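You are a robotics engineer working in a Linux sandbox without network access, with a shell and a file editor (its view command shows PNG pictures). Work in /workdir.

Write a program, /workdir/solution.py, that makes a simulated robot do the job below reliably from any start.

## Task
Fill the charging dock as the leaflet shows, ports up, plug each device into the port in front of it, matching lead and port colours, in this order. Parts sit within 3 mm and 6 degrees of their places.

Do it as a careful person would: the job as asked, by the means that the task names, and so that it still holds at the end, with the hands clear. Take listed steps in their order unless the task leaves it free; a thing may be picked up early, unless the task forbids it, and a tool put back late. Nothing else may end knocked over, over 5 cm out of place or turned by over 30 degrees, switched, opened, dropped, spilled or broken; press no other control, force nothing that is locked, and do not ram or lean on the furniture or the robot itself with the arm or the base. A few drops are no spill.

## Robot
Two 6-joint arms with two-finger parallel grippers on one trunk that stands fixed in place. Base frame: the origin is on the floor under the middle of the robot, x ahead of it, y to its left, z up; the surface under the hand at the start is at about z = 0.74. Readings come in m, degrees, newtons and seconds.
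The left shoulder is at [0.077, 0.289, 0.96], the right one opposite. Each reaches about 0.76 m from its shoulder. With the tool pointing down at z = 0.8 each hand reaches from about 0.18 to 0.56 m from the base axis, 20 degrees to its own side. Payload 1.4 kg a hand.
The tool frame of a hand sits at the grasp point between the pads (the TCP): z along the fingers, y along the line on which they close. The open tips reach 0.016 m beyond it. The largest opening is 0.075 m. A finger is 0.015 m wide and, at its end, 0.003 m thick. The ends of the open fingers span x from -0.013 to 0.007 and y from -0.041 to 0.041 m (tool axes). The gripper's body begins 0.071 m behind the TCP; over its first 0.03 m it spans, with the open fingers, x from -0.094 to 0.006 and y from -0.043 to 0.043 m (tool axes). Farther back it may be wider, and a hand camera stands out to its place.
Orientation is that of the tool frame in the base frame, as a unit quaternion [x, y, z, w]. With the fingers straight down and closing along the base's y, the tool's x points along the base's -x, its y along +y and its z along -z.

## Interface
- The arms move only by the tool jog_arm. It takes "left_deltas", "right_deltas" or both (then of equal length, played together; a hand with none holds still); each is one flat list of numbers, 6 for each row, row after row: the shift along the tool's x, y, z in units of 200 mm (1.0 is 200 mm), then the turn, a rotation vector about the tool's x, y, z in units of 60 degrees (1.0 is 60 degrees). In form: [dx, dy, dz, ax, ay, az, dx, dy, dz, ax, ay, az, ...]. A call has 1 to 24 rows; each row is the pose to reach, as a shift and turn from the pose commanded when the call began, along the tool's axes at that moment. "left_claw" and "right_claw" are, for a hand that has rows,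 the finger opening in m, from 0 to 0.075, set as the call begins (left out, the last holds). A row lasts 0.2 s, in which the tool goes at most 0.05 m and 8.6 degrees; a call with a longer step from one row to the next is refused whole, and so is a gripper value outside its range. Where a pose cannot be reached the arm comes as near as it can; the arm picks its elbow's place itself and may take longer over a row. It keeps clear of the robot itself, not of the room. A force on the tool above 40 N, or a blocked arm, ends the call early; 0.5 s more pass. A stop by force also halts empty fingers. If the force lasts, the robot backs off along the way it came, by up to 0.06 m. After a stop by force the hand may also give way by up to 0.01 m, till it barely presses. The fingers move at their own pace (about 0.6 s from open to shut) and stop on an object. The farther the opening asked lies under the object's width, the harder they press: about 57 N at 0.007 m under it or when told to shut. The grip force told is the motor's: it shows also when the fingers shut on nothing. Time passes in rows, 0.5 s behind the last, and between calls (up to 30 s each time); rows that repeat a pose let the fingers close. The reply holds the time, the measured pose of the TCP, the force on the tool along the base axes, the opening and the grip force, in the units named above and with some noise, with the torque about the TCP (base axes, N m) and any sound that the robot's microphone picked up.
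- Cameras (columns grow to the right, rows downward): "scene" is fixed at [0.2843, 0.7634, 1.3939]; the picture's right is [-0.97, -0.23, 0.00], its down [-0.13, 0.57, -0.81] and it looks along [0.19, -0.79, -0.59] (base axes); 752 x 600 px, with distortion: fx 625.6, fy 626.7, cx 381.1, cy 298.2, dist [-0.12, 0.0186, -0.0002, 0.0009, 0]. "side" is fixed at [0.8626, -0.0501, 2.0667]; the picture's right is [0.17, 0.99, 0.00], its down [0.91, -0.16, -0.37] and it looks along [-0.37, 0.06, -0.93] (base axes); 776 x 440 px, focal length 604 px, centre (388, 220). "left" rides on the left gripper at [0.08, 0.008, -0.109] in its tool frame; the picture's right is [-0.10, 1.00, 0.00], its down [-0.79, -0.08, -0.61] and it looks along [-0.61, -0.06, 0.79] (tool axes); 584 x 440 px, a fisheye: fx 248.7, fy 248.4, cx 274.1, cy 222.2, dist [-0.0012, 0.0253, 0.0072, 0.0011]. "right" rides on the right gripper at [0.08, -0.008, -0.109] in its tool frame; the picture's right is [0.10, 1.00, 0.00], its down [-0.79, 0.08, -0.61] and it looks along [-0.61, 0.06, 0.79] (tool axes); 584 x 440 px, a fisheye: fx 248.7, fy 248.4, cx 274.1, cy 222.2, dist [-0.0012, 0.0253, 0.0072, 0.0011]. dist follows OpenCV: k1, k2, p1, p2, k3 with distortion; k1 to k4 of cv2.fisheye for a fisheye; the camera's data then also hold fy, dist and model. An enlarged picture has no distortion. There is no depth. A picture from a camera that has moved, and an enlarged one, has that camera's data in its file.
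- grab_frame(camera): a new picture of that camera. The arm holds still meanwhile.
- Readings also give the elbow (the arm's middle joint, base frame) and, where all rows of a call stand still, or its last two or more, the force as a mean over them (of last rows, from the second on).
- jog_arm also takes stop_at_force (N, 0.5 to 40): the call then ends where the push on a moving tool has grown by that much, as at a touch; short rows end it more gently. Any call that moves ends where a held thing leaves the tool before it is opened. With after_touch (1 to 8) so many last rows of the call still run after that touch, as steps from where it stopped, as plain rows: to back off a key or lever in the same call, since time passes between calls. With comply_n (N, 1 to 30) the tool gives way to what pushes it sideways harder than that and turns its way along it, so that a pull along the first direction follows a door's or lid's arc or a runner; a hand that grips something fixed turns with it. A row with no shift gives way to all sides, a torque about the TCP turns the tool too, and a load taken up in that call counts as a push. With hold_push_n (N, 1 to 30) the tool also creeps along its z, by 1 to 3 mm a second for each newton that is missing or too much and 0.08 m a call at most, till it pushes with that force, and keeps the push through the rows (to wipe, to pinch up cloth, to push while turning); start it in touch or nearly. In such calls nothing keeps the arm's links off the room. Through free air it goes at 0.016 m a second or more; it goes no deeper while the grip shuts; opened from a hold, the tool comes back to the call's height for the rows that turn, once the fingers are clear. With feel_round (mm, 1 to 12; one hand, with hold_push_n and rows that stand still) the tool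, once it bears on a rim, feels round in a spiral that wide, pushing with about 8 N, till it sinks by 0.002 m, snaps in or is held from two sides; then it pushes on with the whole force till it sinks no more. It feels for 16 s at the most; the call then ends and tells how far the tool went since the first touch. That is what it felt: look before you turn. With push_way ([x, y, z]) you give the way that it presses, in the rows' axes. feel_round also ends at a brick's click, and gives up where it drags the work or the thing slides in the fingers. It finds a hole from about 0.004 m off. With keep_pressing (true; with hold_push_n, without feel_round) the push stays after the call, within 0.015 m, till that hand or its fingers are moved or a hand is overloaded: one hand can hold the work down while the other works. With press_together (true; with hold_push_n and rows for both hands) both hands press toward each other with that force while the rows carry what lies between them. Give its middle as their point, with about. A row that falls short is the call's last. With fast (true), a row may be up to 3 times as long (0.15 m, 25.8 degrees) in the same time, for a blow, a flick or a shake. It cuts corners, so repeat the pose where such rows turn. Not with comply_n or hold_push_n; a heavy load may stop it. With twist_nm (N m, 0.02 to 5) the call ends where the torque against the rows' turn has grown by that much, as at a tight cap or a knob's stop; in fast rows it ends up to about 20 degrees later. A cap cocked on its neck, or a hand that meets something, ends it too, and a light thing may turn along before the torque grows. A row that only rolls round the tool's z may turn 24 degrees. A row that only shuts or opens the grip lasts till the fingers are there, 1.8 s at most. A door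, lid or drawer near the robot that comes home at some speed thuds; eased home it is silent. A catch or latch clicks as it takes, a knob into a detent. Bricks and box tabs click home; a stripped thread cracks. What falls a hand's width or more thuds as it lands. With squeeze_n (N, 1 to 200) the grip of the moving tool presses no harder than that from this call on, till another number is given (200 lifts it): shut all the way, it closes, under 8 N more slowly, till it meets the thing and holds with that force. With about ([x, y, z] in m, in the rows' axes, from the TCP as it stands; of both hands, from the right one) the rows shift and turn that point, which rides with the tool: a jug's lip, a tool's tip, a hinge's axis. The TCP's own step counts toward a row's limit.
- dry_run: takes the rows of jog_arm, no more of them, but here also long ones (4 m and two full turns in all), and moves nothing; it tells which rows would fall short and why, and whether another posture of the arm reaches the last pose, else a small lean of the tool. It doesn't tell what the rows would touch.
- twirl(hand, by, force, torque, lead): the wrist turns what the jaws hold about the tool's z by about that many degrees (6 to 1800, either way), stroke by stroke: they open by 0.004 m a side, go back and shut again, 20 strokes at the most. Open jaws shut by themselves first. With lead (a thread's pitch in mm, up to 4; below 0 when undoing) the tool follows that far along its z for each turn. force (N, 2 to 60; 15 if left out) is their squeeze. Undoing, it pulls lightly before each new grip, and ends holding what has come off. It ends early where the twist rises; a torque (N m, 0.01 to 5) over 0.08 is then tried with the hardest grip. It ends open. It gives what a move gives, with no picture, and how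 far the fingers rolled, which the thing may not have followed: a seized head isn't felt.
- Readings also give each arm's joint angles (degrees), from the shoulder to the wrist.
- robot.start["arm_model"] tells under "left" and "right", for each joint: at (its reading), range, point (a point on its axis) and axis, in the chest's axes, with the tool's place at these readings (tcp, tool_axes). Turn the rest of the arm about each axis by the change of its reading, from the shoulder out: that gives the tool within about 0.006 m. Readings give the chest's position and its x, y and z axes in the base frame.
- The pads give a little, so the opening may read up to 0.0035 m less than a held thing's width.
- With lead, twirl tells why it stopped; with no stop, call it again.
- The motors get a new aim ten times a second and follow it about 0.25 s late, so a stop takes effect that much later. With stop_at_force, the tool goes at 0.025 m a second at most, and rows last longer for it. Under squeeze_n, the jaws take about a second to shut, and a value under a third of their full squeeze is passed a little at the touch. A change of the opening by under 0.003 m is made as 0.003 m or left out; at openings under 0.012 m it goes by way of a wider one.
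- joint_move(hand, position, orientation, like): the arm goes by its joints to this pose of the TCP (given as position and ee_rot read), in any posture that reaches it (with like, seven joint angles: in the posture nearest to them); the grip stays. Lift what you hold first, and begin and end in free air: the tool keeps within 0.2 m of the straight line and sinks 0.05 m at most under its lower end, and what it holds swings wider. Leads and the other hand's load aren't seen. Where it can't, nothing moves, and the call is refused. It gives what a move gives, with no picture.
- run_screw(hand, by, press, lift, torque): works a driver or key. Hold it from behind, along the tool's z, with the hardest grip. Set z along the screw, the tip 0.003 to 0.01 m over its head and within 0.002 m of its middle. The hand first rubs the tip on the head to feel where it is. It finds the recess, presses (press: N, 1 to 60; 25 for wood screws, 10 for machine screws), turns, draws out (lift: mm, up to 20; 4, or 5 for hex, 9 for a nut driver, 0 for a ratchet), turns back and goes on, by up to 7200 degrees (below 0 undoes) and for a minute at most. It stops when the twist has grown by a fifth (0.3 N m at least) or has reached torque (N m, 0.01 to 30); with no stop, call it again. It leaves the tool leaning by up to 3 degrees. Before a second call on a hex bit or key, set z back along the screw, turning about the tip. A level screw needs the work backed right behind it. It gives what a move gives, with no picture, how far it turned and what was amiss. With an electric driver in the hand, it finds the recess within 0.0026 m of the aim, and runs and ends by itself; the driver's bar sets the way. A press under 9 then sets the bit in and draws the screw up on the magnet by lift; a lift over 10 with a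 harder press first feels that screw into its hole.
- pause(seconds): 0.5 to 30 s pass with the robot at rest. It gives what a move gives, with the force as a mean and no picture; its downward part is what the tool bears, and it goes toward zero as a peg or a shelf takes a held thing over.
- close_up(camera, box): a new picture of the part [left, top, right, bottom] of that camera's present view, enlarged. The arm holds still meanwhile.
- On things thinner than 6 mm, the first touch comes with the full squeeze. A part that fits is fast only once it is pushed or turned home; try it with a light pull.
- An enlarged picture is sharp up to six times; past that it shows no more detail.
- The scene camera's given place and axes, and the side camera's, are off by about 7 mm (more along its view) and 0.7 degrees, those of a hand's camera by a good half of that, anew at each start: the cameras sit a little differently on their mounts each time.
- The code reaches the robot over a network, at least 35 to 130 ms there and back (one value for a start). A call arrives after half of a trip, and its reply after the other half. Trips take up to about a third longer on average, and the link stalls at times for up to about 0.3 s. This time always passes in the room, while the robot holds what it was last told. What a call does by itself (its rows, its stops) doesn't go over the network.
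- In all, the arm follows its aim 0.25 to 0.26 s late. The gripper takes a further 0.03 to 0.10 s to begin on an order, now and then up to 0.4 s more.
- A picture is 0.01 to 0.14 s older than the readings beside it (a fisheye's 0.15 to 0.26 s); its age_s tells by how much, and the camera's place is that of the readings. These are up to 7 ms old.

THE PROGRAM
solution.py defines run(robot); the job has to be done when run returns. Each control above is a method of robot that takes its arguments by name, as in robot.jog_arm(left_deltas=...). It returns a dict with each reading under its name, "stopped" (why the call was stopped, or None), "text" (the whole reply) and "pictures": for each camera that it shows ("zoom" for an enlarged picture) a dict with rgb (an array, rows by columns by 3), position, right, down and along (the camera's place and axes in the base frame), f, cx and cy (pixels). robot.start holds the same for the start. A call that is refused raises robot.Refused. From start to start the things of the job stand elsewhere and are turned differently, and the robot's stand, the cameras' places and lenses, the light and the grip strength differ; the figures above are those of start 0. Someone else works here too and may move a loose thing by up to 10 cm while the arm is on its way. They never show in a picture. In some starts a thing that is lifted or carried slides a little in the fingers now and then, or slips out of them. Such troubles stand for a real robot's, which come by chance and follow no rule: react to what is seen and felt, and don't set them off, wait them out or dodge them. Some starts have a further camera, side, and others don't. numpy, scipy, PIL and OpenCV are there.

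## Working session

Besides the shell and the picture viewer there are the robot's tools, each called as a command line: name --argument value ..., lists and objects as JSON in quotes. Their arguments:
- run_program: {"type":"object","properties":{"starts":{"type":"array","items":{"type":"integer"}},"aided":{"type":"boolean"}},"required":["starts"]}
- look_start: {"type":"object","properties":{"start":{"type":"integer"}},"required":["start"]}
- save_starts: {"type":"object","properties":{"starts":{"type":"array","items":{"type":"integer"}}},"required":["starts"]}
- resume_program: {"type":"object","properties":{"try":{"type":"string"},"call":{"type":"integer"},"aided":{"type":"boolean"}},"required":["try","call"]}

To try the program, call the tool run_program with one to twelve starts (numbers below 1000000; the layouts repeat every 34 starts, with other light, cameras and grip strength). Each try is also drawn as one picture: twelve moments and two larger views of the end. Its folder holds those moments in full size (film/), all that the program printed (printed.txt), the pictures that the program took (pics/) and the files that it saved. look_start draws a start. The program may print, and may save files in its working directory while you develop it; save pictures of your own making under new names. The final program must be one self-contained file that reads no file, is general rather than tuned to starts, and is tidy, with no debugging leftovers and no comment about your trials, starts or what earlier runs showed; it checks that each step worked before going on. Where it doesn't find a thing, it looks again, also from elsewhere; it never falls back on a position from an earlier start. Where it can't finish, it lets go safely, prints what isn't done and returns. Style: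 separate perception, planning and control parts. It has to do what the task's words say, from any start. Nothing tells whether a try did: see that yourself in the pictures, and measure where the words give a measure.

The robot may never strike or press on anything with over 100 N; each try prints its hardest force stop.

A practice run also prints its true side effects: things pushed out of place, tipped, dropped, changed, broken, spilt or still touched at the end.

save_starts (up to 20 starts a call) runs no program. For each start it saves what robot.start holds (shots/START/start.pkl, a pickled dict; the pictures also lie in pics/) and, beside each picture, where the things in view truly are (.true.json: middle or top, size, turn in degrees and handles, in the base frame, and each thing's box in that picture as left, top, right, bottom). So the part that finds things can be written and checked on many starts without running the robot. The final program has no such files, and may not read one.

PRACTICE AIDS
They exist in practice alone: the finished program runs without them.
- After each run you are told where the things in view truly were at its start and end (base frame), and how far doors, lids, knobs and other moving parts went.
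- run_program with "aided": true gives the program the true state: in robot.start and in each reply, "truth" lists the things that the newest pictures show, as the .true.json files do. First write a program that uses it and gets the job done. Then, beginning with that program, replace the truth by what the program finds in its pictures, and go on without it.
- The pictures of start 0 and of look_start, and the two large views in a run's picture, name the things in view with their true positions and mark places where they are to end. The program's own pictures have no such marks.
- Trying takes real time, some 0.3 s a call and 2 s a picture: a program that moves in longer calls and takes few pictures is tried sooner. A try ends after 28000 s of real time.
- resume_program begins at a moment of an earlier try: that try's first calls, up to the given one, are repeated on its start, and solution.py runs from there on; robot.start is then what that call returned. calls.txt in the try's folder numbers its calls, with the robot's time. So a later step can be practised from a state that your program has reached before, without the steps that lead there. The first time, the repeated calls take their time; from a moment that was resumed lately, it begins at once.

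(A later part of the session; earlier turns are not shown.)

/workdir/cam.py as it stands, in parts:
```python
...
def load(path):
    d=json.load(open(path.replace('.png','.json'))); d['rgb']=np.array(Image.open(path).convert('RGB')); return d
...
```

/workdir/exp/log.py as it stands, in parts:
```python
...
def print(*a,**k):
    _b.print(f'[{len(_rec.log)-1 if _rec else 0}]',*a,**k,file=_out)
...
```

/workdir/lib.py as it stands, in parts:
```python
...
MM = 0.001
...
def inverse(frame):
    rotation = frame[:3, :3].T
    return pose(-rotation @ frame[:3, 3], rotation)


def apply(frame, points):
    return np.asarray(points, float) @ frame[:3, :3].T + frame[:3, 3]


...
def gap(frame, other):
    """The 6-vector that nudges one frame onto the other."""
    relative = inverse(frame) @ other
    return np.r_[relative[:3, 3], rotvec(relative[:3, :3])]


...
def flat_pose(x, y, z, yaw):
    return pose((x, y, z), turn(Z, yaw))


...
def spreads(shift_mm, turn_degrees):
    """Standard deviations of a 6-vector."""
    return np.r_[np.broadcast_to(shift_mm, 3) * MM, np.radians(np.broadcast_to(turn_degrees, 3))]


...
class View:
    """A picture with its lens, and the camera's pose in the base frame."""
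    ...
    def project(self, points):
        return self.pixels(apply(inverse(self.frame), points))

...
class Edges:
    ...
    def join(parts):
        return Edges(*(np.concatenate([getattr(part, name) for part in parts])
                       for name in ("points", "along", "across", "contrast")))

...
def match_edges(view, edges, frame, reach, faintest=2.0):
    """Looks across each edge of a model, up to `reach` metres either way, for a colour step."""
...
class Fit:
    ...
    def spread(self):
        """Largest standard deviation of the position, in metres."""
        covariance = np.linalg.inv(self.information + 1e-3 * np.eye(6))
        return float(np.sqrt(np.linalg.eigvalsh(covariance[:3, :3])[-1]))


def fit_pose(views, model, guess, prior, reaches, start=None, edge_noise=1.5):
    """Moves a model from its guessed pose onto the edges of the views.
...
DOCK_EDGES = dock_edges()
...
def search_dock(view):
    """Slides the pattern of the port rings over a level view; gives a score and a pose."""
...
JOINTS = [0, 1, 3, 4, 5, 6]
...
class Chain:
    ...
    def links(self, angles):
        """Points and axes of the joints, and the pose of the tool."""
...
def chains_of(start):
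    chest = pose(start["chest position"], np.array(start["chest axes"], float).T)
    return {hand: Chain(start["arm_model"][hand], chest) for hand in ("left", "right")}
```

run_program --starts '[0,1,4,21]'

```text
start 0: the program ran to its end; ended at 134 s after 112 calls; force stops 0; side effects: none; picture: runs/006_start0/film.png
truly, at the start (base frame, m): dock divider middle [0.389, 0.297, 0.775], turned -97.0 degrees; dock divider middle [0.384, 0.261, 0.775], turned -97.0 degrees; dock divider middle [0.38, 0.225, 0.775], turned -97.0 degrees; dock divider middle [0.376, 0.19, 0.775], turned -97.0 degrees; dock divider middle [0.372, 0.154, 0.775], turned -97.0 degrees; small phone middle [0.368, 0.118, 0.807], turned -97.0 degrees; big battery pack middle [0.487, 0.314, 0.792], turned 104.0 degrees; slim battery pack middle [0.602, 0.2, 0.786], turned -121.0 degrees; pocket speaker middle [0.57, 0.378, 0.78], turned 93.0 degrees; short red lead middle [0.239, -0.275, 0.742]; wide red plug middle [0.268, -0.177, 0.744], turned -24.0 degrees; narrow red plug middle [0.282, -0.19, 0.744], turned -16.0 degrees; short white lead middle [0.605, -0.23, 0.742]; wide white plug middle [0.583, -0.131, 0.744], turned 2.0 degrees; narrow white plug middle [0.621, -0.131, 0.744], turned 2.0 degrees; short blue lead middle [0.341, -0.258, 0.742]
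truly, at the end (base frame, m): dock divider middle [0.389, 0.297, 0.775], turned -97.0 degrees; dock divider middle [0.384, 0.261, 0.775], turned -97.0 degrees; dock divider middle [0.38, 0.225, 0.775], turned -97.0 degrees; dock divider middle [0.376, 0.19, 0.775], turned -97.0 degrees; dock divider middle [0.372, 0.154, 0.775], turned -97.0 degrees; small phone middle [0.368, 0.118, 0.807], turned -97.0 degrees; big battery pack middle [0.487, 0.314, 0.792], turned 104.0 degrees; slim battery pack middle [0.602, 0.2, 0.786], turned -121.0 degrees; pocket speaker middle [0.57, 0.378, 0.78], turned 93.0 degrees; short red lead middle [0.239, -0.275, 0.742]; wide red plug middle [0.268, -0.177, 0.744], turned -24.0 degrees; narrow red plug middle [0.282, -0.19, 0.744], turned -16.0 degrees; short white lead middle [0.605, -0.23, 0.742]; wide white plug middle [0.583, -0.131, 0.744], turned 2.0 degrees; narrow white plug middle [0.621, -0.131, 0.744], turned 2.0 degrees; short blue lead middle [0.341, -0.258, 0.742]

start 1: the program ran to its end; ended at 129 s after 112 calls; force stops 0; side effects: none; picture: runs/006_start1/film.png
truly, at the start (base frame, m): dock divider middle [0.443, 0.4, 0.775], turned -94.0 degrees; dock divider middle [0.44, 0.364, 0.775], turned -94.0 degrees; dock divider middle [0.438, 0.328, 0.775], turned -94.0 degrees; dock divider middle [0.436, 0.292, 0.775], turned -94.0 degrees; dock divider middle [0.433, 0.256, 0.775], turned -94.0 degrees; small phone middle [0.431, 0.22, 0.807], turned -94.0 degrees; big battery pack middle [0.583, 0.325, 0.792], turned 57.0 degrees; slim battery pack middle [0.564, -0.087, 0.786], turned 11.0 degrees; pocket speaker middle [0.407, 0.153, 0.78], turned -155.0 degrees; short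 red lead middle [0.326, -0.214, 0.742]; wide red plug middle [0.353, -0.116, 0.744], turned -26.0 degrees; narrow red plug middle [0.386, -0.134, 0.744], turned -26.0 degrees; short white lead middle [0.621, -0.258, 0.742]; wide white plug middle [0.66, -0.164, 0.744], turned -33.0 degrees; narrow white plug middle [0.691, -0.186, 0.744], turned -34.0 degrees; short blue lead middle [0.542, -0.244, 0.746]
truly, at the end (base frame, m): dock divider middle [0.443, 0.4, 0.775], turned -94.0 degrees; dock divider middle [0.44, 0.364, 0.775], turned -94.0 degrees; dock divider middle [0.438, 0.328, 0.775], turned -94.0 degrees; dock divider middle [0.436, 0.292, 0.775], turned -94.0 degrees; dock divider middle [0.433, 0.256, 0.775], turned -94.0 degrees; small phone middle [0.431, 0.22, 0.807], turned -94.0 degrees; big battery pack middle [0.583, 0.325, 0.792], turned 57.0 degrees; slim battery pack middle [0.564, -0.087, 0.786], turned 11.0 degrees; pocket speaker middle [0.407, 0.153, 0.78], turned -155.0 degrees; short red lead middle [0.326, -0.214, 0.742]; wide red plug middle [0.353, -0.116, 0.744], turned -26.0 degrees; narrow red plug middle [0.386, -0.134, 0.744], turned -26.0 degrees; short white lead middle [0.621, -0.258, 0.742]; wide white plug middle [0.66, -0.164, 0.744], turned -33.0 degrees; narrow white plug middle [0.691, -0.186, 0.744], turned -34.0 degrees; short blue lead middle [0.542, -0.244, 0.746]

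start 4: the program ran to its end; ended at 127 s after 112 calls; force stops 0; side effects: none; picture: runs/006_start4/film.png
truly, at the start (base frame, m): dock divider middle [0.422, 0.312, 0.775], turned -85.0 degrees; dock divider middle [0.426, 0.276, 0.775], turned -85.0 degrees; dock divider middle [0.429, 0.24, 0.775], turned -85.0 degrees; dock divider middle [0.432, 0.205, 0.775], turned -85.0 degrees; dock divider middle [0.436, 0.169, 0.775], turned -85.0 degrees; small phone middle [0.439, 0.133, 0.807], turned -85.0 degrees; big battery pack middle [0.643, -0.023, 0.792], turned -135.0 degrees; slim battery pack middle [0.525, 0.055, 0.786], turned -127.0 degrees; pocket speaker middle [0.41, 0.05, 0.78], turned -70.0 degrees; short red lead middle [0.267, -0.299, 0.742]; wide red plug middle [0.277, -0.198, 0.744], turned -16.0 degrees; narrow red plug middle [0.313, -0.21, 0.744], turned -16.0 degrees; short white lead middle [0.659, -0.312, 0.742]; wide white plug middle [0.676, -0.212, 0.744], turned -21.0 degrees; narrow white plug middle [0.712, -0.226, 0.744], turned -21.0 degrees; short blue lead middle [0.573, -0.295, 0.743]
truly, at the end (base frame, m): dock divider middle [0.422, 0.312, 0.775], turned -85.0 degrees; dock divider middle [0.426, 0.276, 0.775], turned -85.0 degrees; dock divider middle [0.429, 0.24, 0.775], turned -85.0 degrees; dock divider middle [0.432, 0.205, 0.775], turned -85.0 degrees; dock divider middle [0.436, 0.169, 0.775], turned -85.0 degrees; small phone middle [0.439, 0.133, 0.807], turned -85.0 degrees; big battery pack middle [0.643, -0.023, 0.792], turned -135.0 degrees; slim battery pack middle [0.525, 0.055, 0.786], turned -127.0 degrees; pocket speaker middle [0.41, 0.05, 0.78], turned -70.0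 degrees; short red lead middle [0.267, -0.299, 0.742]; wide red plug middle [0.277, -0.198, 0.744], turned -16.0 degrees; narrow red plug middle [0.313, -0.21, 0.744], turned -16.0 degrees; short white lead middle [0.659, -0.312, 0.742]; wide white plug middle [0.676, -0.212, 0.744], turned -21.0 degrees; narrow white plug middle [0.712, -0.226, 0.744], turned -21.0 degrees; short blue lead middle [0.573, -0.295, 0.743]

start 21: the program ran to its end; ended at 129 s after 112 calls; force stops 0; side effects: none; picture: runs/006_start21/film.png
truly, at the start (base frame, m): dock divider middle [0.526, 0.387, 0.775], turned -112.0 degrees; dock divider middle [0.512, 0.354, 0.775], turned -112.0 degrees; dock divider middle [0.499, 0.321, 0.775], turned -112.0 degrees; dock divider middle [0.485, 0.287, 0.775], turned -112.0 degrees; dock divider middle [0.471, 0.254, 0.775], turned -112.0 degrees; small phone middle [0.457, 0.221, 0.807], turned -112.0 degrees; big battery pack middle [0.606, 0.01, 0.792], turned -64.0 degrees; slim battery pack middle [0.353, 0.081, 0.786], turned -106.0 degrees; pocket speaker middle [0.618, 0.314, 0.78], turned -125.0 degrees; short red lead middle [0.391, -0.354, 0.742]; wide red plug middle [0.388, -0.253, 0.744], turned -9.0 degrees; narrow red plug middle [0.425, -0.26, 0.744], turned -9.0 degrees; short white lead middle [0.637, -0.314, 0.742]; wide white plug middle [0.633, -0.212, 0.744], turned -9.0 degrees; narrow white plug middle [0.67, -0.219, 0.744], turned -9.0 degrees; short blue lead middle [0.44, -0.238, 0.743]
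truly, at the end (base frame, m): dock divider middle [0.526, 0.387, 0.775], turned -112.0 degrees; dock divider middle [0.512, 0.354, 0.775], turned -112.0 degrees; dock divider middle [0.499, 0.321, 0.775], turned -112.0 degrees; dock divider middle [0.485, 0.287, 0.775], turned -112.0 degrees; dock divider middle [0.471, 0.254, 0.775], turned -112.0 degrees; small phone middle [0.457, 0.221, 0.807], turned -112.0 degrees; big battery pack middle [0.606, 0.01, 0.792], turned -64.0 degrees; slim battery pack middle [0.353, 0.081, 0.786], turned -106.0 degrees; pocket speaker middle [0.618, 0.314, 0.78], turned -125.0 degrees; short red lead middle [0.391, -0.354, 0.742]; wide red plug middle [0.388, -0.253, 0.744], turned -9.0 degrees; narrow red plug middle [0.425, -0.26, 0.744], turned -9.0 degrees; short white lead middle [0.637, -0.314, 0.742]; wide white plug middle [0.633, -0.212, 0.744], turned -9.0 degrees; narrow white plug middle [0.67, -0.219, 0.744], turned -9.0 degrees; short blue lead middle [0.44, -0.238, 0.743]
```

```bash
cd /workdir; ls runs
```

```text
003_start23
004_start7
005_start7
006_start0
006_start1
006_start21
006_start4
```

```bash
cd /workdir; cat > rp.py <<'E'
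import pickle,glob,json,numpy as np
from PIL import Image
def load_run(d):
    log,notes=pickle.load(open(f'{d}/log.pkl','rb'))
    return log,notes
def pic(d,i,log,cam=None):
    P=log[i][2]['pictures']; cam=cam or list(P)[0]
    p=dict(P[cam]); p['rgb']=np.array(Image.open(f'{d}/pics/{i:03d}_{cam}.png').convert('RGB')); return p
def draw(v,pts,col=(0,255,0),im=None,r=0,k=1):
    import cv2
    if im is None: im=cv2.resize(v.rgb,None,fx=k,fy=k,interpolation=cv2.INTER_CUBIC) if k!=1 else v.rgb.copy()
    for u in (v.project(pts)+.5)*k-.5:
        if abs(u).max()<5000: cv2.circle(im,tuple(int(round(x*8)) for x in u),int(r*8)+6,col,-1,cv2.LINE_AA,3)
    return im
def tile(ims,out,cols=3,w=None):
    import cv2
    if w: ims=[cv2.resize(i,(w,int(i.shape[0]*w/i.shape[1])),interpolation=cv2.INTER_AREA) for i in ims]
    h=max(i.shape[0] for i in ims); w=max(i.shape[1] for i in ims)
    W=np.zeros((h*((len(ims)+cols-1)//cols),w*cols,3),np.uint8)
    for k,i in enumerate(ims): W[k//cols*h:k//cols*h+i.shape[0],k%cols*w:k%cols*w+i.shape[1]]=i
    Image.fromarray(W).save(out)
E
cat > an1.py <<'E'
from lib import *
from rp import *
OUT={}
ims=[]
for s in (0,1,4,21):
    d=f'runs/006_start{s}'; log,_=load_run(d); S=log[0][2]
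    v=View(pic(d,0,log,'side')); dock=search_dock(v)[1]
    dock=flat_pose(0.475,round(dock[1,3]*20)/20,0.776,0)
    last=S; rows=[]
    for i,(n,kw,r) in enumerate(log):
        if n=='jog_arm': prev=last; last=r
        if n in('close_up','grab_frame'):
            h=kw['camera']; v=View(pic(d,i,log)); sc,F=search_dock(v)
            if F is None: continue
            f=fit_pose([v],lambda v,fr:DOCK_EDGES,F,spreads(30,8),[6*MM,4*MM,3*MM,2*MM,1.2*MM,1*MM])
            cam=dock@inverse(f.frame)@v.frame
            if f.support>.55: rows.append(dict(h=h,i=i,n=n,q=np.array(last[h+'_joint angles'])[JOINTS],qp=np.array(prev[h+'_joint angles'])[JOINTS],told=v.told,cam=cam,info=f.information,F=f.frame,w=last[h+'_width']))
            if s==0: print(i,n,h,f'{sc:.2f} sup {f.support:.2f} n {f.count} sd {f.spread()*1000:.2f}',(gap(v.told,cam)*np.r_[[1000]*3,[57.3]*3]).round(1))
            if s==0 and len(ims)<6 and i>14: ims.append(draw(v,apply(f.frame,DOCK_EDGES.points)))
    OUT[s]=(S,dock,rows); print(s,len(rows))
pickle.dump(OUT,open('cal.pkl','wb')); tile(ims,'pics/a.png',3,500)
E
python3 an1.py | awk 'NR%3==0 || NF==2'
```

```text
Traceback (most recent call last):
  File "/workdir/an1.py", line 13, in <module>
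    h=kw['camera']; v=View(pic(d,i,log)); sc,F=search_dock(v)
                           ~~~^^^^^^^^^
  File "/workdir/rp.py", line 8, in pic
    p=dict(P[cam]); p['rgb']=np.array(Image.open(f'{d}/pics/{i:03d}_{cam}.png').convert('RGB')); return p
                                      ~~~~~~~~~~^^^^^^^^^^^^^^^^^^^^^^^^^^^^^^^
FileNotFoundError: [Errno 2] No such file or directory: 'runs/006_start0/pics/006_zoom.png'
```

View /workdir/pics/a.png

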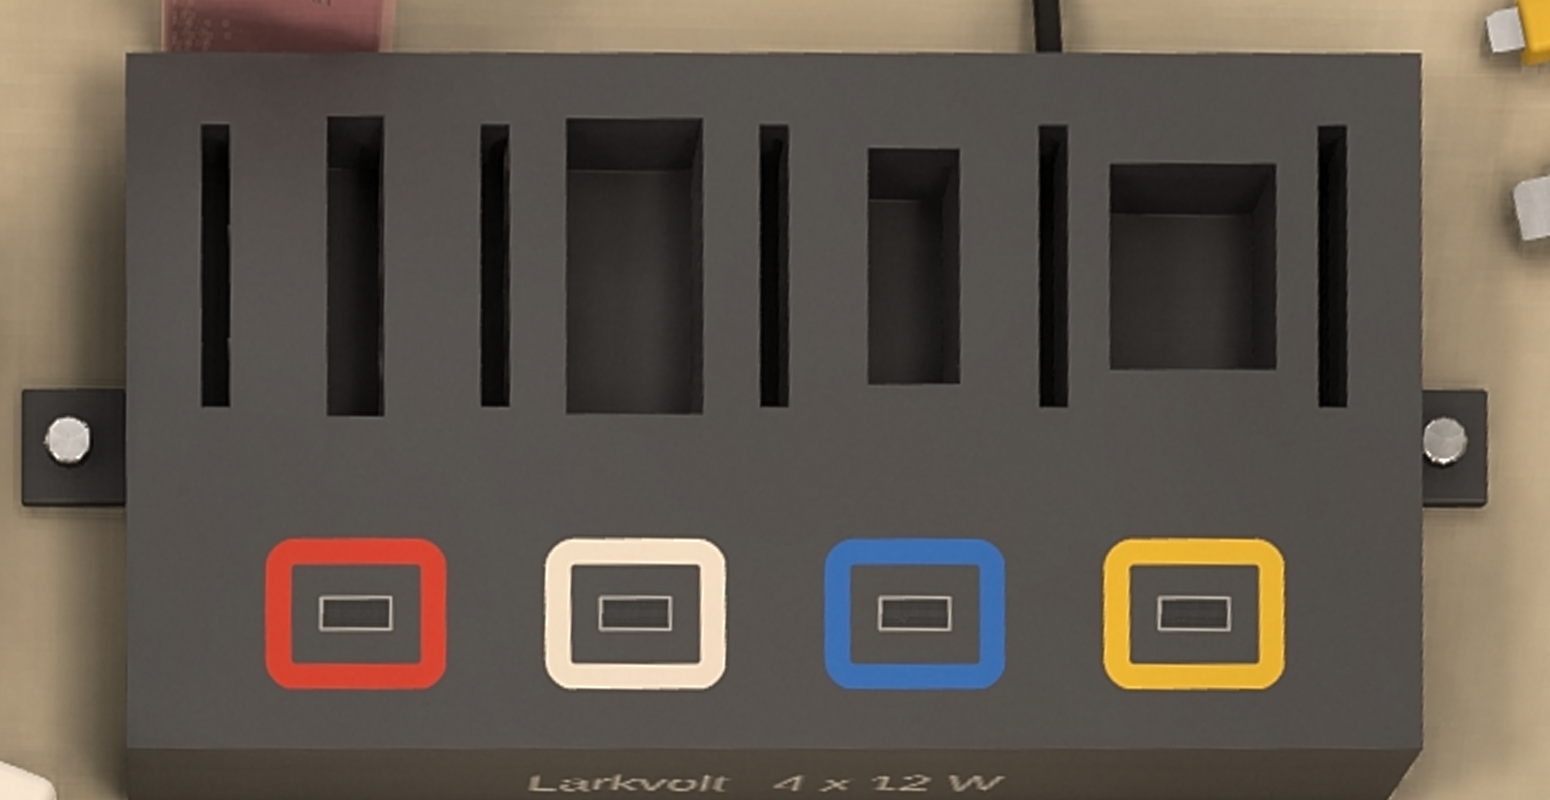

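```bash
cd /workdir; ls runs/006_start0/pics | grep png | tr '\n' ' '; head -12 runs/006_start0/calls.txt; du -sh runs/006_start0; df -h /workdir | tail -1; cat runs/006_start0/printed.txt
```

```text
000_left.png 000_right.png 000_scene.png 000_side.png 008_zoom.png 010_zoom.png 012_zoom.png 015_zoom.png 017_zoom.png 020_zoom.png 021_left.png 023_zoom.png 026_zoom.png 028_zoom.png 030_zoom.png 033_zoom.png 035_zoom.png 036_left.png 039_zoom.png 041_zoom.png 043_zoom.png 046_zoom.png 048_zoom.png 051_zoom.png 052_left.png 054_zoom.png 057_zoom.png 059_zoom.png 061_zoom.png 064_zoom.png 066_zoom.png 067_left.png 072_zoom.png 074_zoom.png 077_zoom.png 079_zoom.png 082_zoom.png 084_zoom.png 085_right.png 088_zoom.png 090_zoom.png 092_zoom.png 095_zoom.png 097_zoom.png 100_zoom.png 101_right.png 103_zoom.png 105_zoom.png 108_zoom.png 110_zoom.png 112_zoom.png 115_zoom.png 116_right.png 118_zoom.png 121_zoom.png 123_zoom.png 126_zoom.png 128_zoom.png 130_zoom.png 131_right.png 1 1.2 s jog_arm
2 4.4 s jog_arm
3 5.4 s jog_arm
4 8.3 s jog_arm
5 13.6 s jog_arm
6 13.7 s close_up
7 15.5 s jog_arm
8 15.6 s close_up
9 17.1 s jog_arm
10 17.2 s close_up
11 19.2 s jog_arm
12 19.4 s close_up
31M	runs/006_start0
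/dev/vda        252G  1.7G   80G   3% /
```

```bash
cd /workdir; python3 - <<'E'
s=open('rp.py').read()
s=s.replace("""    p=dict(P[cam]); p['rgb']=np.array(Image.open(f'{d}/pics/{i:03d}_{cam}.png').convert('RGB')); return p""","""    p=dict(P[cam]); p['rgb']=np.array(Image.open(picfile(d,i,log,cam)).convert('RGB')); return p
_F={}
def picfile(d,i,log,cam=None):
    if i==0: return f'{d}/pics/000_{cam}.png'
    if d not in _F:
        fs=sorted((f for f in glob.glob(f'{d}/pics/*.png') if not f.split('/')[-1].startswith('000_')),key=lambda f:int(f.split('/')[-1].split('_')[0]))
        ks=[k for k,l in enumerate(log) if k and l[2].get('pictures')]
        _F[d]=dict(zip(ks[::-1],fs[::-1]))
    return _F[d][i]""")
open('rp.py','w').write(s)
E
python3 an1.py | awk 'NR%3==0 || NF==2'
```

```text
10 close_up left 2.72 sup 0.90 n 676 sd 0.20 [ 1.1 -1.   9.7  1.5  2.5  1.2]
16 close_up left 2.36 sup 0.96 n 722 sd 0.29 [-6.  -3.2  0.5  0.8  0.7 -2.9]
21 close_up left 2.59 sup 0.92 n 700 sd 0.24 [-0.  -0.4  6.3  2.2  2.2  0.4]
27 close_up left 2.51 sup 0.89 n 667 sd 0.37 [-0.9 -1.5  3.9  2.5  1.4  0.2]
32 close_up left 2.69 sup 0.92 n 692 sd 0.19 [ 2.  -5.2  6.5  2.4  1.7  1.1]
38 close_up left 2.41 sup 0.75 n 567 sd 0.36 [-0.8 -0.8  3.   2.6  1.2 -0.5]
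43 grab_frame left 2.15 sup 0.93 n 704 sd 0.53 [-3.2 -4.5  0.   2.3  0.4 -1.8]
49 close_up left 2.48 sup 0.91 n 686 sd 0.36 [-0.9  0.7  5.   2.2  1.9 -0. ]
55 close_up left 2.44 sup 0.92 n 695 sd 0.21 [ 1.3 -3.2  8.1  1.5  2.1  1.4]
62 close_up right 2.64 sup 0.87 n 659 sd 0.35 [-4.1 -2.9  4.3  1.4  1.3 -1.8]
68 close_up right 2.32 sup 0.89 n 680 sd 0.73 [ 0.  -5.3  5.5  1.   1.2 -1.1]
73 close_up right 2.67 sup 0.87 n 663 sd 0.58 [-1.4 -3.5  5.2  0.5  0.9 -2.2]
79 close_up right 3.00 sup 0.91 n 690 sd 0.20 [-2.1 -6.8  7.1 -1.6  0.7 -2.7]
84 grab_frame right 2.24 sup 0.89 n 680 sd 1.37 [-4.  -3.1  3.9  1.1  2.  -0.8]
90 close_up right 2.83 sup 0.93 n 691 sd 0.17 [-2.1 -4.8  6.2 -0.2  0.5 -2.6]
96 close_up right 2.64 sup 0.89 n 678 sd 0.48 [-1.9 -3.6  5.8  0.8  1.1 -2.1]
101 close_up right 2.49 sup 0.95 n 714 sd 0.26 [-4.1 -2.9  6.4  1.2  2.3 -0.2]
107 close_up right 2.64 sup 0.92 n 699 sd 0.34 [-2.7 -4.5  6.   0.4  0.7 -2.5]
0 53
1 56
4 43
21 56
```

View /workdir/pics/a.png

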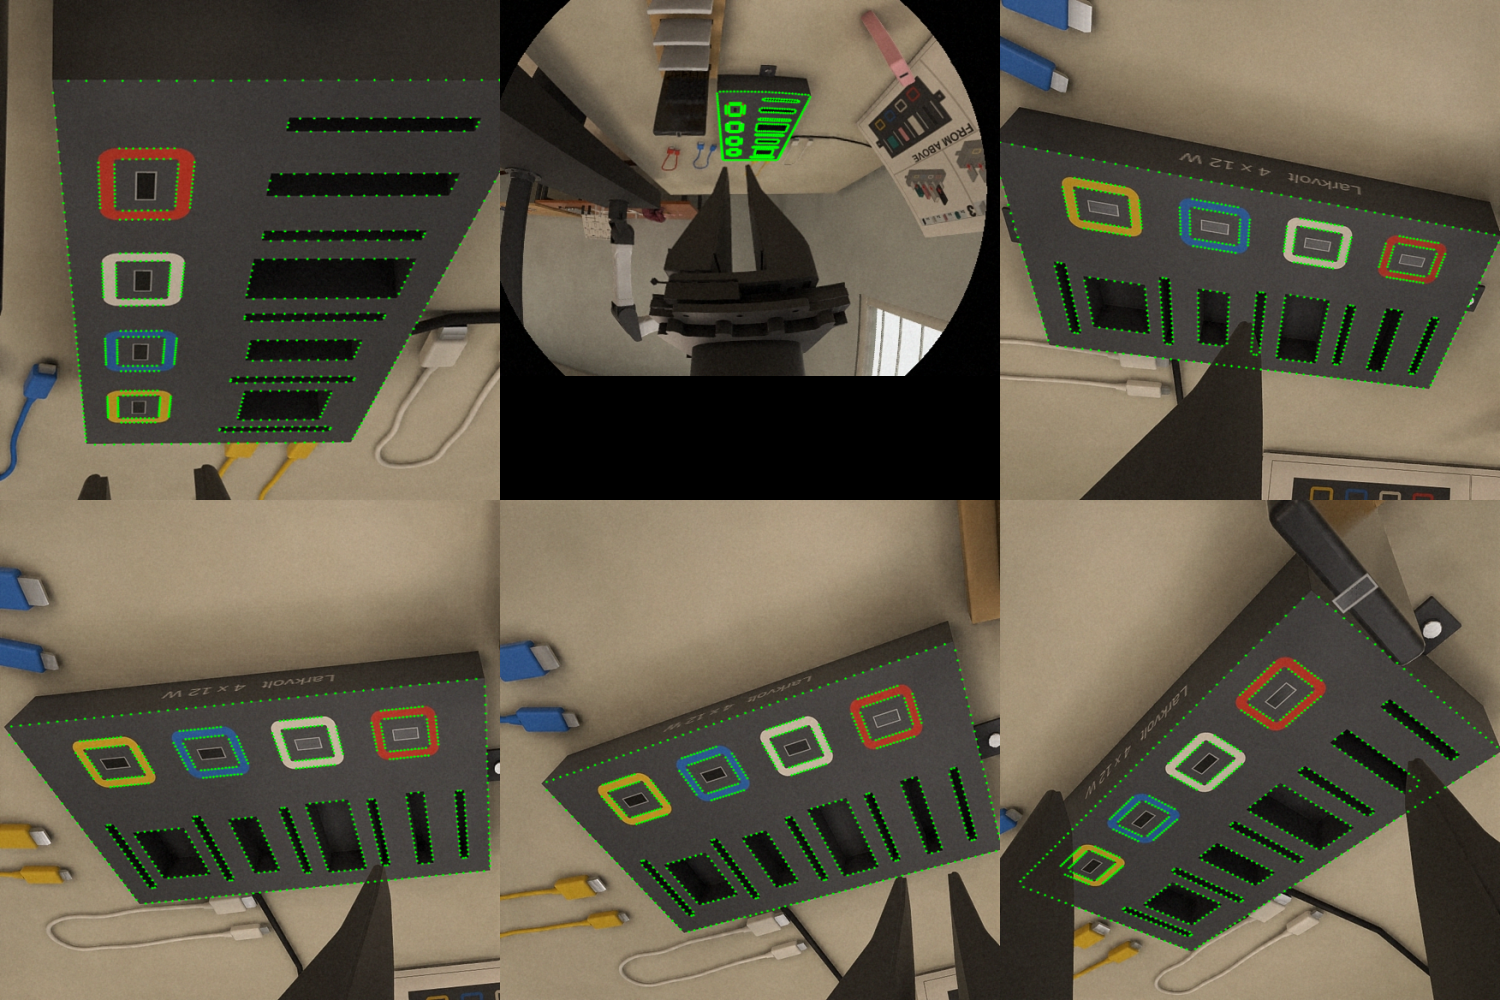

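```bash
cd /workdir; cat > an2.py <<'E'
from lib import *
import pickle
np.set_printoptions(linewidth=200,suppress=True,precision=2)
OUT=pickle.load(open('cal.pkl','rb'))
def jac(c,q,cam):
    P,A,T=c.links(q); R=cam[:3,:3]
    return np.r_[R.T@np.cross(A,cam[:3,3]-P).T,R.T@A.T],P,A,T
def grav(P,A,T):
    ms=[(0.5*(P[1]+P[2]),1.0,1),(0.5*(P[2]+P[3]),.9,2),(P[4],.45,3),(apply(T,(-.044,0,-.16)),.4,4),(apply(T,(-.04,0,-.1)),.6,5)]
    return np.array([sum(m*9.81*np.dot(np.cross(p-P[j],-Z),A[j]) for p,m,k in ms if k>=j) for j in range(6)])
def adj(F):
    R,p=F[:3,:3],F[:3,3]; S=np.array([[0,-p[2],p[1]],[p[2],0,-p[0]],[-p[1],p[0],0]])
    return np.block([[R,S@R],[np.zeros((3,3)),R]])
DATA={}
for s,(S,dock,rows) in OUT.items():
    C=chains_of(S)
    for h in C:
        rs=[r for r in rows if r['h']==h and r['n']=='close_up']
        for r in rs:
            r['J'],P,A,T=jac(C[h],r['q'],r['told']); r['g']=grav(P,A,T); r['e']=gap(r['told'],r['cam'])
            r['Ad']=adj(inverse(r['told'])@dock); r['dir']=np.sign(r['q']-r['qp'])
            r['tip']=adj(inverse(T)@r['told'])
        DATA[s,h]=rs
def fit(rs,feats,show=False):
    A=np.array([np.hstack([np.eye(6),r['Ad']]+[r['J']*f(r) for f in feats]) for r in rs]); e=np.array([r['e'] for r in rs])
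    W=1/spreads(.5,.1)
    pr=np.r_[1/spreads(4,.5),1/spreads([3,3,2],[.02,.02,.05]),np.full(6*len(feats),1/np.radians(3))]
    x=np.linalg.lstsq(np.vstack([(A*W[:,None]).reshape(-1,A.shape[2]),np.diag(pr)]),np.r_[(e*W).ravel(),0*pr],rcond=None)[0]
    res=e-A@x
    return x,res
U=np.r_[[1000]*3,[57.3]*3]
if __name__=='__main__':
  for name,feats in [('off',[lambda r:1]),('off+g',[lambda r:1,lambda r:r['g']]),('off+g+dir',[lambda r:1,lambda r:r['g'],lambda r:r['dir']]),('off+g+sg',[lambda r:1,lambda r:r['g'],lambda r:np.tanh(r['g']/.05)]),('off+g+lin',[lambda r:1,lambda r:r['g'],lambda r:np.radians(r['q']-[0,30,90,40,90,0])])]:
    print(name)
    for k,rs in DATA.items():
        x,res=fit(rs,feats)
        print(k,len(rs),'rms',np.sqrt((res**2).mean(0))*U, '' if name=='off' else np.degrees(x[-6:]))
E
python3 an2.py
```

```text
off
(0, 'left') 21 rms [0.68 1.05 0.49 0.13 0.13 0.11] 
(0, 'right') 24 rms [0.46 0.49 0.32 0.13 0.13 0.16] 
(1, 'left') 24 rms [0.37 0.31 0.35 0.07 0.17 0.11] 
(1, 'right') 24 rms [0.56 1.1  0.76 0.27 0.23 0.27] 
(4, 'left') 24 rms [0.6  0.54 0.39 0.13 0.17 0.12] 
(4, 'right') 12 rms [0.42 0.62 0.51 0.08 0.11 0.15] 
(21, 'left') 24 rms [0.47 0.38 0.41 0.08 0.14 0.1 ] 
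(21, 'right') 24 rms [0.51 0.96 0.73 0.22 0.23 0.23] 
off+g
(0, 'left') 21 rms [0.55 0.72 0.55 0.11 0.1  0.09] [-0.    0.13  0.41  0.19  1.25  0.06]
(0, 'right') 24 rms [0.45 0.5  0.31 0.13 0.11 0.14] [-0.    0.03  0.26  0.06  0.61 -0.03]
(1, 'left') 24 rms [0.37 0.29 0.36 0.06 0.16 0.1 ] [ 0.    0.02 -0.13  0.4   1.29  0.12]
(1, 'right') 24 rms [0.53 0.95 0.79 0.26 0.24 0.24] [ 0.    0.06  0.77 -0.31 -1.19 -0.04]
(4, 'left') 24 rms [0.58 0.49 0.39 0.1  0.17 0.12] [0.   0.07 0.24 0.19 1.07 0.03]
(4, 'right') 12 rms [0.36 0.65 0.45 0.06 0.1  0.15] [ 0.    0.03 -0.08  0.67  0.36 -0.02]
(21, 'left') 24 rms [0.4  0.36 0.42 0.07 0.13 0.09] [-0.    0.03 -0.11  0.5   1.26  0.08]
(21, 'right') 24 rms [0.47 0.8  0.75 0.22 0.23 0.21] [-0.    0.05  0.67 -0.18 -0.35  0.04]
off+g+dir
(0, 'left') 21 rms [0.52 0.72 0.55 0.1  0.08 0.09] [-0.04  0.    0.02 -0.02 -0.05 -0.07]
(0, 'right') 24 rms [0.44 0.5  0.31 0.12 0.11 0.14] [ 0.   -0.01  0.    0.02 -0.03 -0.03]
(1, 'left') 24 rms [0.43 0.26 0.36 0.06 0.1  0.08] [-0.02 -0.02 -0.01 -0.   -0.08 -0.12]
(1, 'right') 24 rms [0.53 0.92 0.72 0.25 0.23 0.24] [-0.04  0.01 -0.06  0.02 -0.13 -0.04]
(4, 'left') 24 rms [0.58 0.51 0.4  0.08 0.16 0.11] [-0.01 -0.02 -0.01 -0.04  0.01 -0.02]
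(4, 'right') 12 rms [0.31 0.64 0.43 0.04 0.09 0.15] [-0.05  0.03  0.   -0.   -0.09 -0.01]
(21, 'left') 24 rms [0.45 0.32 0.41 0.07 0.1  0.08] [-0.04 -0.03  0.    0.01 -0.07 -0.07]
(21, 'right') 24 rms [0.48 0.79 0.7  0.21 0.22 0.21] [-0.03 -0.01 -0.07  0.01 -0.13 -0.05]
off+g+sg
(0, 'left') 21 rms [0.55 0.73 0.57 0.1  0.09 0.09] [ 0.   -0.33 -1.15  1.2   0.21  1.18]
(0, 'right') 24 rms [0.45 0.5  0.31 0.13 0.11 0.14] [ 0.   -0.1  -0.5   0.5   0.02 -0.48]
(1, 'left') 24 rms [0.37 0.28 0.38 0.05 0.14 0.09] [ 0.    0.07 -0.06 -0.98  0.24  1.96]
(1, 'right') 24 rms [0.54 0.95 0.77 0.25 0.22 0.23] [ 0.   -0.02 -2.25  0.02  0.39 -0.48]
(4, 'left') 24 rms [0.58 0.5  0.41 0.09 0.16 0.11] [ 0.   -0.37 -0.68 -0.7   0.19  0.68]
(4, 'right') 12 rms [0.36 0.65 0.44 0.06 0.1  0.15] [ 0.   -0.26  0.16  0.83  0.07 -0.33]
(21, 'left') 24 rms [0.41 0.35 0.44 0.06 0.12 0.09] [ 0.   -0.2   0.22  0.19  0.14  1.43]
(21, 'right') 24 rms [0.46 0.8  0.72 0.21 0.21 0.21] [-0.   -0.05 -1.9   0.69  0.4   1.11]
off+g+lin
(0, 'left') 21 rms [0.53 0.74 0.54 0.11 0.1  0.09] [-0.01  0.3  -0.25 -0.28 -0.5  -0.05]
(0, 'right') 24 rms [0.42 0.46 0.29 0.12 0.12 0.11] [ 0.21  0.08 -0.03  0.07  0.94 -0.  ]
(1, 'left') 24 rms [0.36 0.29 0.35 0.06 0.13 0.09] [ 0.04  0.46 -0.19 -0.15 -1.11 -0.16]
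(1, 'right') 24 rms [0.5  0.93 0.82 0.25 0.25 0.21] [ 0.22 -0.54 -0.15 -0.07  0.74 -0.08]
(4, 'left') 24 rms [0.6  0.47 0.37 0.09 0.17 0.1 ] [ 0.22 -0.07 -0.21 -0.39 -1.52  0.05]
(4, 'right') 12 rms [0.3  0.59 0.38 0.07 0.12 0.12] [ 0.29  0.98  0.04  0.79  0.59 -0.03]
(21, 'left') 24 rms [0.4  0.35 0.43 0.07 0.13 0.08] [ 0.04 -0.03 -0.19 -0.06 -0.76 -0.05]
(21, 'right') 24 rms [0.43 0.77 0.77 0.21 0.24 0.19] [ 0.23 -0.48 -0.04  0.13  0.55 -0.1 ]
```

```bash
cd /workdir; cat > an3.py <<'E'
from an2 import *
from rp import *
for k in [(1,'right'),(21,'right'),(0,'left')]:
    rs=DATA[k]; x,res=fit(rs,[lambda r:1,lambda r:r['g']]); print(k,'mount',x[:6]*U,'dock',x[6:12]*U,'off',np.degrees(x[12:18]))
    for r,e in list(zip(rs,res))[:12]:
        print(r['q'],e*U,'tip',(r['tip']@e*U)[:3], f"{1000*np.sqrt(np.linalg.eigvalsh(np.linalg.inv(r['info'])[:3,:3])[-1]):.2f}")
for k,rs in DATA.items():
    x,res=fit(rs,[lambda r:1,lambda r:r['g']]); print(k,'mount',x[:6]*U,'dock',x[6:12]*U,'off',np.degrees(x[12:18]),'tip rms',np.sqrt(np.mean([(r['tip']@e*U)[:3]**2 for r,e in zip(rs,res)],0)))
# dock model residuals
from collections import defaultdict
acc=defaultdict(list)
for s in (0,1,21):
    d=f'runs/006_start{s}'; log,_=load_run(d)
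    for r in OUT[s][2]:
        if r['n']!='close_up': continue
        v=View(pic(d,r['i'],log)); m=match_edges(v,DOCK_EDGES,r['F'],1*MM)
        rays=v.rays(m.pixels); Fi=inverse(r['F']); o=apply(Fi,v.frame[:3,3]); dd=rays@Fi[:3,:3].T
        hit=o+dd*(-o[2]/dd[:,2])[:,None]
        idx={tuple(p):i for i,p in enumerate(DOCK_EDGES.points)}
        for p,hh in zip(m.points,hit):
            i=idx[tuple(p)]; a=DOCK_EDGES.across[i]; ax=int(abs(a[1])>.5)
            acc[(ax,round(p[ax]*1000,2),int(np.sign(a[ax])))].append((hh-p)[ax]*1000)
print(' | '.join(f'{"xy"[k[0]]}{k[1]} {np.median(v):+.2f}' for k,v in sorted(acc.items())))
E
python3 an3.py
```

```text
(1, 'right') mount [-0.9   3.75 -6.93 -0.09  0.44  0.3 ] dock [-3.85  0.55 -1.27 -0.06 -0.12 -0.01] off [-0.26 -0.08 -4.24 -0.1  -0.64 -2.57]
[19.1 17.2 93.  62.  92.7 19.8] [-0.05  0.1  -0.11 -0.06  0.24  0.27] tip [-0.07  0.54 -0.23] 0.47
[ 43.4   7.9 106.3  44.8 104.2  32.7] [-0.29 -1.54  0.04  0.16  0.07 -0.32] tip [ 1.47 -0.3   1.2 ] 0.25
[ 16.5 -16.8 127.8  42.3  91.1   1.4] [-0.58 -0.17  0.88 -0.15  0.09  0.19] tip [-0.72 -0.3   0.59] 0.65
[ 41.5   6.1  99.8  58.5  81.9 -26.9] [ 0.56  0.19  0.09  0.51 -0.23 -0.28] tip [ 0.76 -0.06  0.67] 0.34
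[ 47.1  40.3  55.3  77.7 104.   64.7] [ 0.45 -0.75  1.89 -0.1  -0.4  -0.09] tip [-0.8  -0.42  1.81] 0.20
[-15.6 -11.5 118.   58.2  46.9 -68.3] [-0.52 -0.51 -0.22 -0.49 -0.24  0.09] tip [-0.5  -1.03 -0.56] 0.66
[ -3.1  -8.9 119.9  35.7  76.  -20.3] [-0.86  0.32  0.44 -0.48  0.03  0.38] tip [-1.51 -0.62 -0.53] 0.77
[ 51.2  41.   53.3  79.3  87.6 -17.5] [ 0.75 -0.53  0.46  0.57 -0.31 -0.19] tip [ 1.21 -0.12  1.48] 0.26
[12.7 10.2 94.1 67.2 92.1 11.7] [ 0.47 -0.22  0.05 -0.1   0.27  0.29] tip [0.06 1.12 0.04] 0.56
[41.1  8.9 90.6 59.9 98.5 22.1] [ 0.99 -0.77 -0.12  0.06  0.07 -0.25] tip [0.91 1.06 0.46] 0.29
[19.9 21.1 86.4 55.8 92.8  8.9] [-0.99  0.49 -0.45 -0.13  0.06  0.27] tip [-0.44 -0.79 -0.84] 0.43
[ 27.2   0.  105.8  62.6  68.8 -60.3] [ 0.11 -0.21 -0.72  0.47 -0.3  -0.01] tip [ 1.43 -0.75  0.21] 0.36
(21, 'right') mount [ 1.01 -4.11 -5.11 -0.21 -0.2  -0.2 ] dock [ 2.57  0.69 -2.35 -0.05 -0.1   0.  ] off [-0.09 -0.15 -3.53  1.26  0.   -1.14]
[19.1 17.4 92.9 62.  92.8 19.5] [-0.54  0.26 -0.01 -0.02  0.16  0.2 ] tip [-0.26 -0.13 -0.2 ] 0.42
[ 43.6   7.9 106.4  44.7 104.5  33.1] [ 0.22 -0.86  0.15  0.1   0.13 -0.32] tip [0.83 0.43 0.78] 0.24
[ 16.7 -16.6 127.6  42.4  90.9   1.8] [-0.47  0.    0.83 -0.17  0.09  0.11] tip [-0.85 -0.18  0.42] 0.62
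[ 41.6   5.8  99.6  58.6  81.9 -26.8] [ 0.55 -0.3  -0.27  0.47 -0.22 -0.23] tip [ 1.29 -0.11  0.64] 0.35
[ 47.1  40.5  54.4  78.3 104.4  64.8] [ 0.07 -1.07  1.78 -0.03 -0.39 -0.04] tip [-0.37 -0.81  2.02] 0.21
[-15.8 -11.2 118.   58.3  46.4 -68.8] [ 0.43 -0.32  0.31 -0.42 -0.39  0.27] tip [-0.78 -0.39 -0.15] 0.65
[ -3.4  -8.6 119.8  35.5  75.8 -20.2] [-0.33  0.61  0.46 -0.41  0.13  0.19] tip [-1.55  0.13 -0.6 ] 0.75
[ 51.3  41.1  53.   79.3  87.9 -17.4] [ 0.88  0.58  0.56  0.45 -0.22 -0.21] tip [0.08 0.35 0.71] 0.28
[13.1 10.  94.5 66.8 92.  12.4] [-0.24  0.07  0.26 -0.1   0.12  0.35] tip [-0.4   0.11  0.01] 0.51
[41.1  8.7 91.1 59.5 98.9 22.1] [ 0.74 -0.42 -0.36  0.11  0.09 -0.23] tip [0.85 0.86 0.13] 0.28
[19.9 20.9 86.7 55.6 92.8  8.9] [-0.72  0.81 -0.27 -0.16 -0.02  0.2 ] tip [-0.84 -0.67 -0.93] 0.40
[ 27.   -0.1 105.5  62.7  68.7 -60.6] [ 0.17 -0.21 -0.87  0.43 -0.29 -0.01] tip [ 1.46 -0.65  0.04] 0.35
(0, 'left') mount [-2.28 -0.73  2.97 -0.08  0.24  0.24] dock [ 6.63 -0.12 -3.03  0.04 -0.04 -0.01] off [-0.2  -0.74 -2.2   2.36  0.24  1.11]
[ 61.5  46.1  46.4  73.3 135.9  70.5] [-0.09 -0.83 -0.4  -0.14 -0.06  0.02] tip [ 0.66 -0.16  0.  ] 0.20
[ 47.2  17.9  81.1  61.1 102.8  31.3] [-0.36 -1.1   0.4   0.14  0.02  0.13] tip [ 0.92 -0.22  1.18] 0.25
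[ 49.7  33.4  64.9  73.6 102.3  57. ] [1.2  0.02 1.06 0.05 0.03 0.06] tip [-0.68  1.2   0.9 ] 0.20
[18.1 32.  62.3 71.7 88.8 -5.7] [-0.2   0.86 -1.16 -0.24  0.13 -0.11] tip [-0.43  0.05 -1.78] 0.41
[  7.   18.7  91.5  61.1  52.3 -76. ] [-0.04  1.6  -0.39  0.04  0.15  0.15] tip [-0.97  0.22 -1.23] 0.29
[ 48.2  34.   64.9  76.  101.1  66.2] [ 0.01 -0.45  0.3   0.09  0.07 -0.07] tip [0.31 0.19 0.63] 0.19
[38.  28.9 69.7 71.4 98.1 37. ] [ 0.32  0.17  0.01  0.05  0.14 -0.16] tip [-0.11  0.63 -0.03] 0.24
[35.  36.4 56.8 76.4 94.2 22. ] [-1.12  0.11 -1.2  -0.11 -0.06  0.04] tip [ 0.56 -1.21 -1.16] 0.27
[36.9 14.6 95.8 52.9 87.3 -8.6] [ 0.95 -0.41  0.07  0.24  0.15  0.04] tip [0.61 1.36 0.65] 0.45
[30.8 19.6 89.3 52.2 97.7 21.9] [-0.61  0.47 -0.38 -0.01 -0.24 -0.01] tip [-0.04 -1.2  -0.6 ] 0.37
[ 48.6  35.3  59.9  60.5 108.5  35.4] [ 0.5   0.09  0.05 -0.02  0.02  0.01] tip [-0.19  0.54 -0.04] 0.19
[16.2 24.3 74.3 64.7 90.3 -0.2] [-0.21  1.09 -0.33 -0.18  0.01 -0.15] tip [-0.98 -0.3  -1.18] 0.48
(0, 'left') mount [-2.28 -0.73  2.97 -0.08  0.24  0.24] dock [ 6.63 -0.12 -3.03  0.04 -0.04 -0.01] off [-0.2  -0.74 -2.2   2.36  0.24  1.11] tip rms [0.57 0.68 0.85]
(0, 'right') mount [ 0.55 -3.92  4.8  -0.62  0.41  0.2 ] dock [ 4.    2.58 -0.24  0.01 -0.05 -0.  ] off [ 0.4  -0.21 -0.96  0.8   1.5  -1.83] tip rms [0.39 0.53 0.31]
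(1, 'left') mount [-2.01 -2.33 -0.54 -0.52  0.16  0.07] dock [-11.41   2.22  -0.82  -0.    -0.02   0.01] off [ 0.44  0.08 -0.13 -1.74  1.18  3.1 ] tip rms [0.38 0.54 0.29]
(1, 'right') mount [-0.9   3.75 -6.93 -0.09  0.44  0.3 ] dock [-3.85  0.55 -1.27 -0.06 -0.12 -0.01] off [-0.26 -0.08 -4.24 -0.1  -0.64 -2.57] tip rms [1.04 0.67 1.05]
(4, 'left') mount [ 2.02  0.4   2.71 -0.4  -0.02 -0.03] dock [-7.   -0.12 -1.01  0.02 -0.04  0.01] off [ 0.32 -0.77 -1.22 -1.45  1.02 -0.11] tip rms [0.45 0.75 0.55]
(4, 'right') mount [-1.08 -0.82  5.6  -0.21  0.06  0.05] dock [ 5.03  6.1  -2.81 -0.01 -0.02 -0.01] off [ 1.02 -0.51  0.34  1.62  3.68 -1.94] tip rms [0.64 0.4  0.47]
(21, 'left') mount [-2.19 -1.81 -0.8  -0.16  0.2   0.06] dock [-1.17  2.19 -2.73  0.01 -0.02 -0.  ] off [ 0.11 -0.44  0.42  0.07  0.45  3.67] tip rms [0.49 0.5  0.29]
(21, 'right') mount [ 1.01 -4.11 -5.11 -0.21 -0.2  -0.2 ] dock [ 2.57  0.69 -2.35 -0.05 -0.1   0.  ] off [-0.09 -0.15 -3.53  1.26  0.   -1.14] tip rms [0.92 0.65 0.91]
x-70.0 +0.02 | x-58.0 -0.03 | x-53.0 -0.03 | x-33.0 +0.00 | x-28.0 +0.18 | x-3.1 -0.14 | x-2.6 -0.16 | x-1.35 -0.07 | x3.4 -0.13 | x6.4 -0.16 | x47.6 +0.03 | x50.6 +0.08 | x55.35 +0.01 | x56.6 +0.06 | x57.1 +0.06 | x70.0 -0.04 | y-130.0 +0.11 | y-114.85 +0.00 | y-109.15 -0.00 | y-102.0 -0.07 | y-100.6 -0.07 | y-97.0 -0.03 | y-71.0 -0.09 | y-67.4 +0.07 | y-66.0 +0.10 | y-58.85 +0.02 | y-53.15 -0.01 | y-46.0 -0.04 | y-41.0 -0.03 | y-37.1 -0.05 | y-18.9 +0.05 | y-15.0 -0.06 | y-10.0 +0.11 | y-2.85 +0.03 | y2.85 -0.02 | y10.0 -0.05 | y14.4 -0.06 | y15.0 +0.01 | y41.0 -0.05 | y41.6 +0.05 | y46.0 +0.15 | y53.15 +0.03 | y58.85 -0.02 | y66.0 -0.03 | y71.0 +0.03 | y78.35 +0.03 | y89.65 -0.01 | y97.0 -0.05 | y102.0 +0.16 | y109.15 +0.05 | y114.85 -0.02 | y130.0 -0.13
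```

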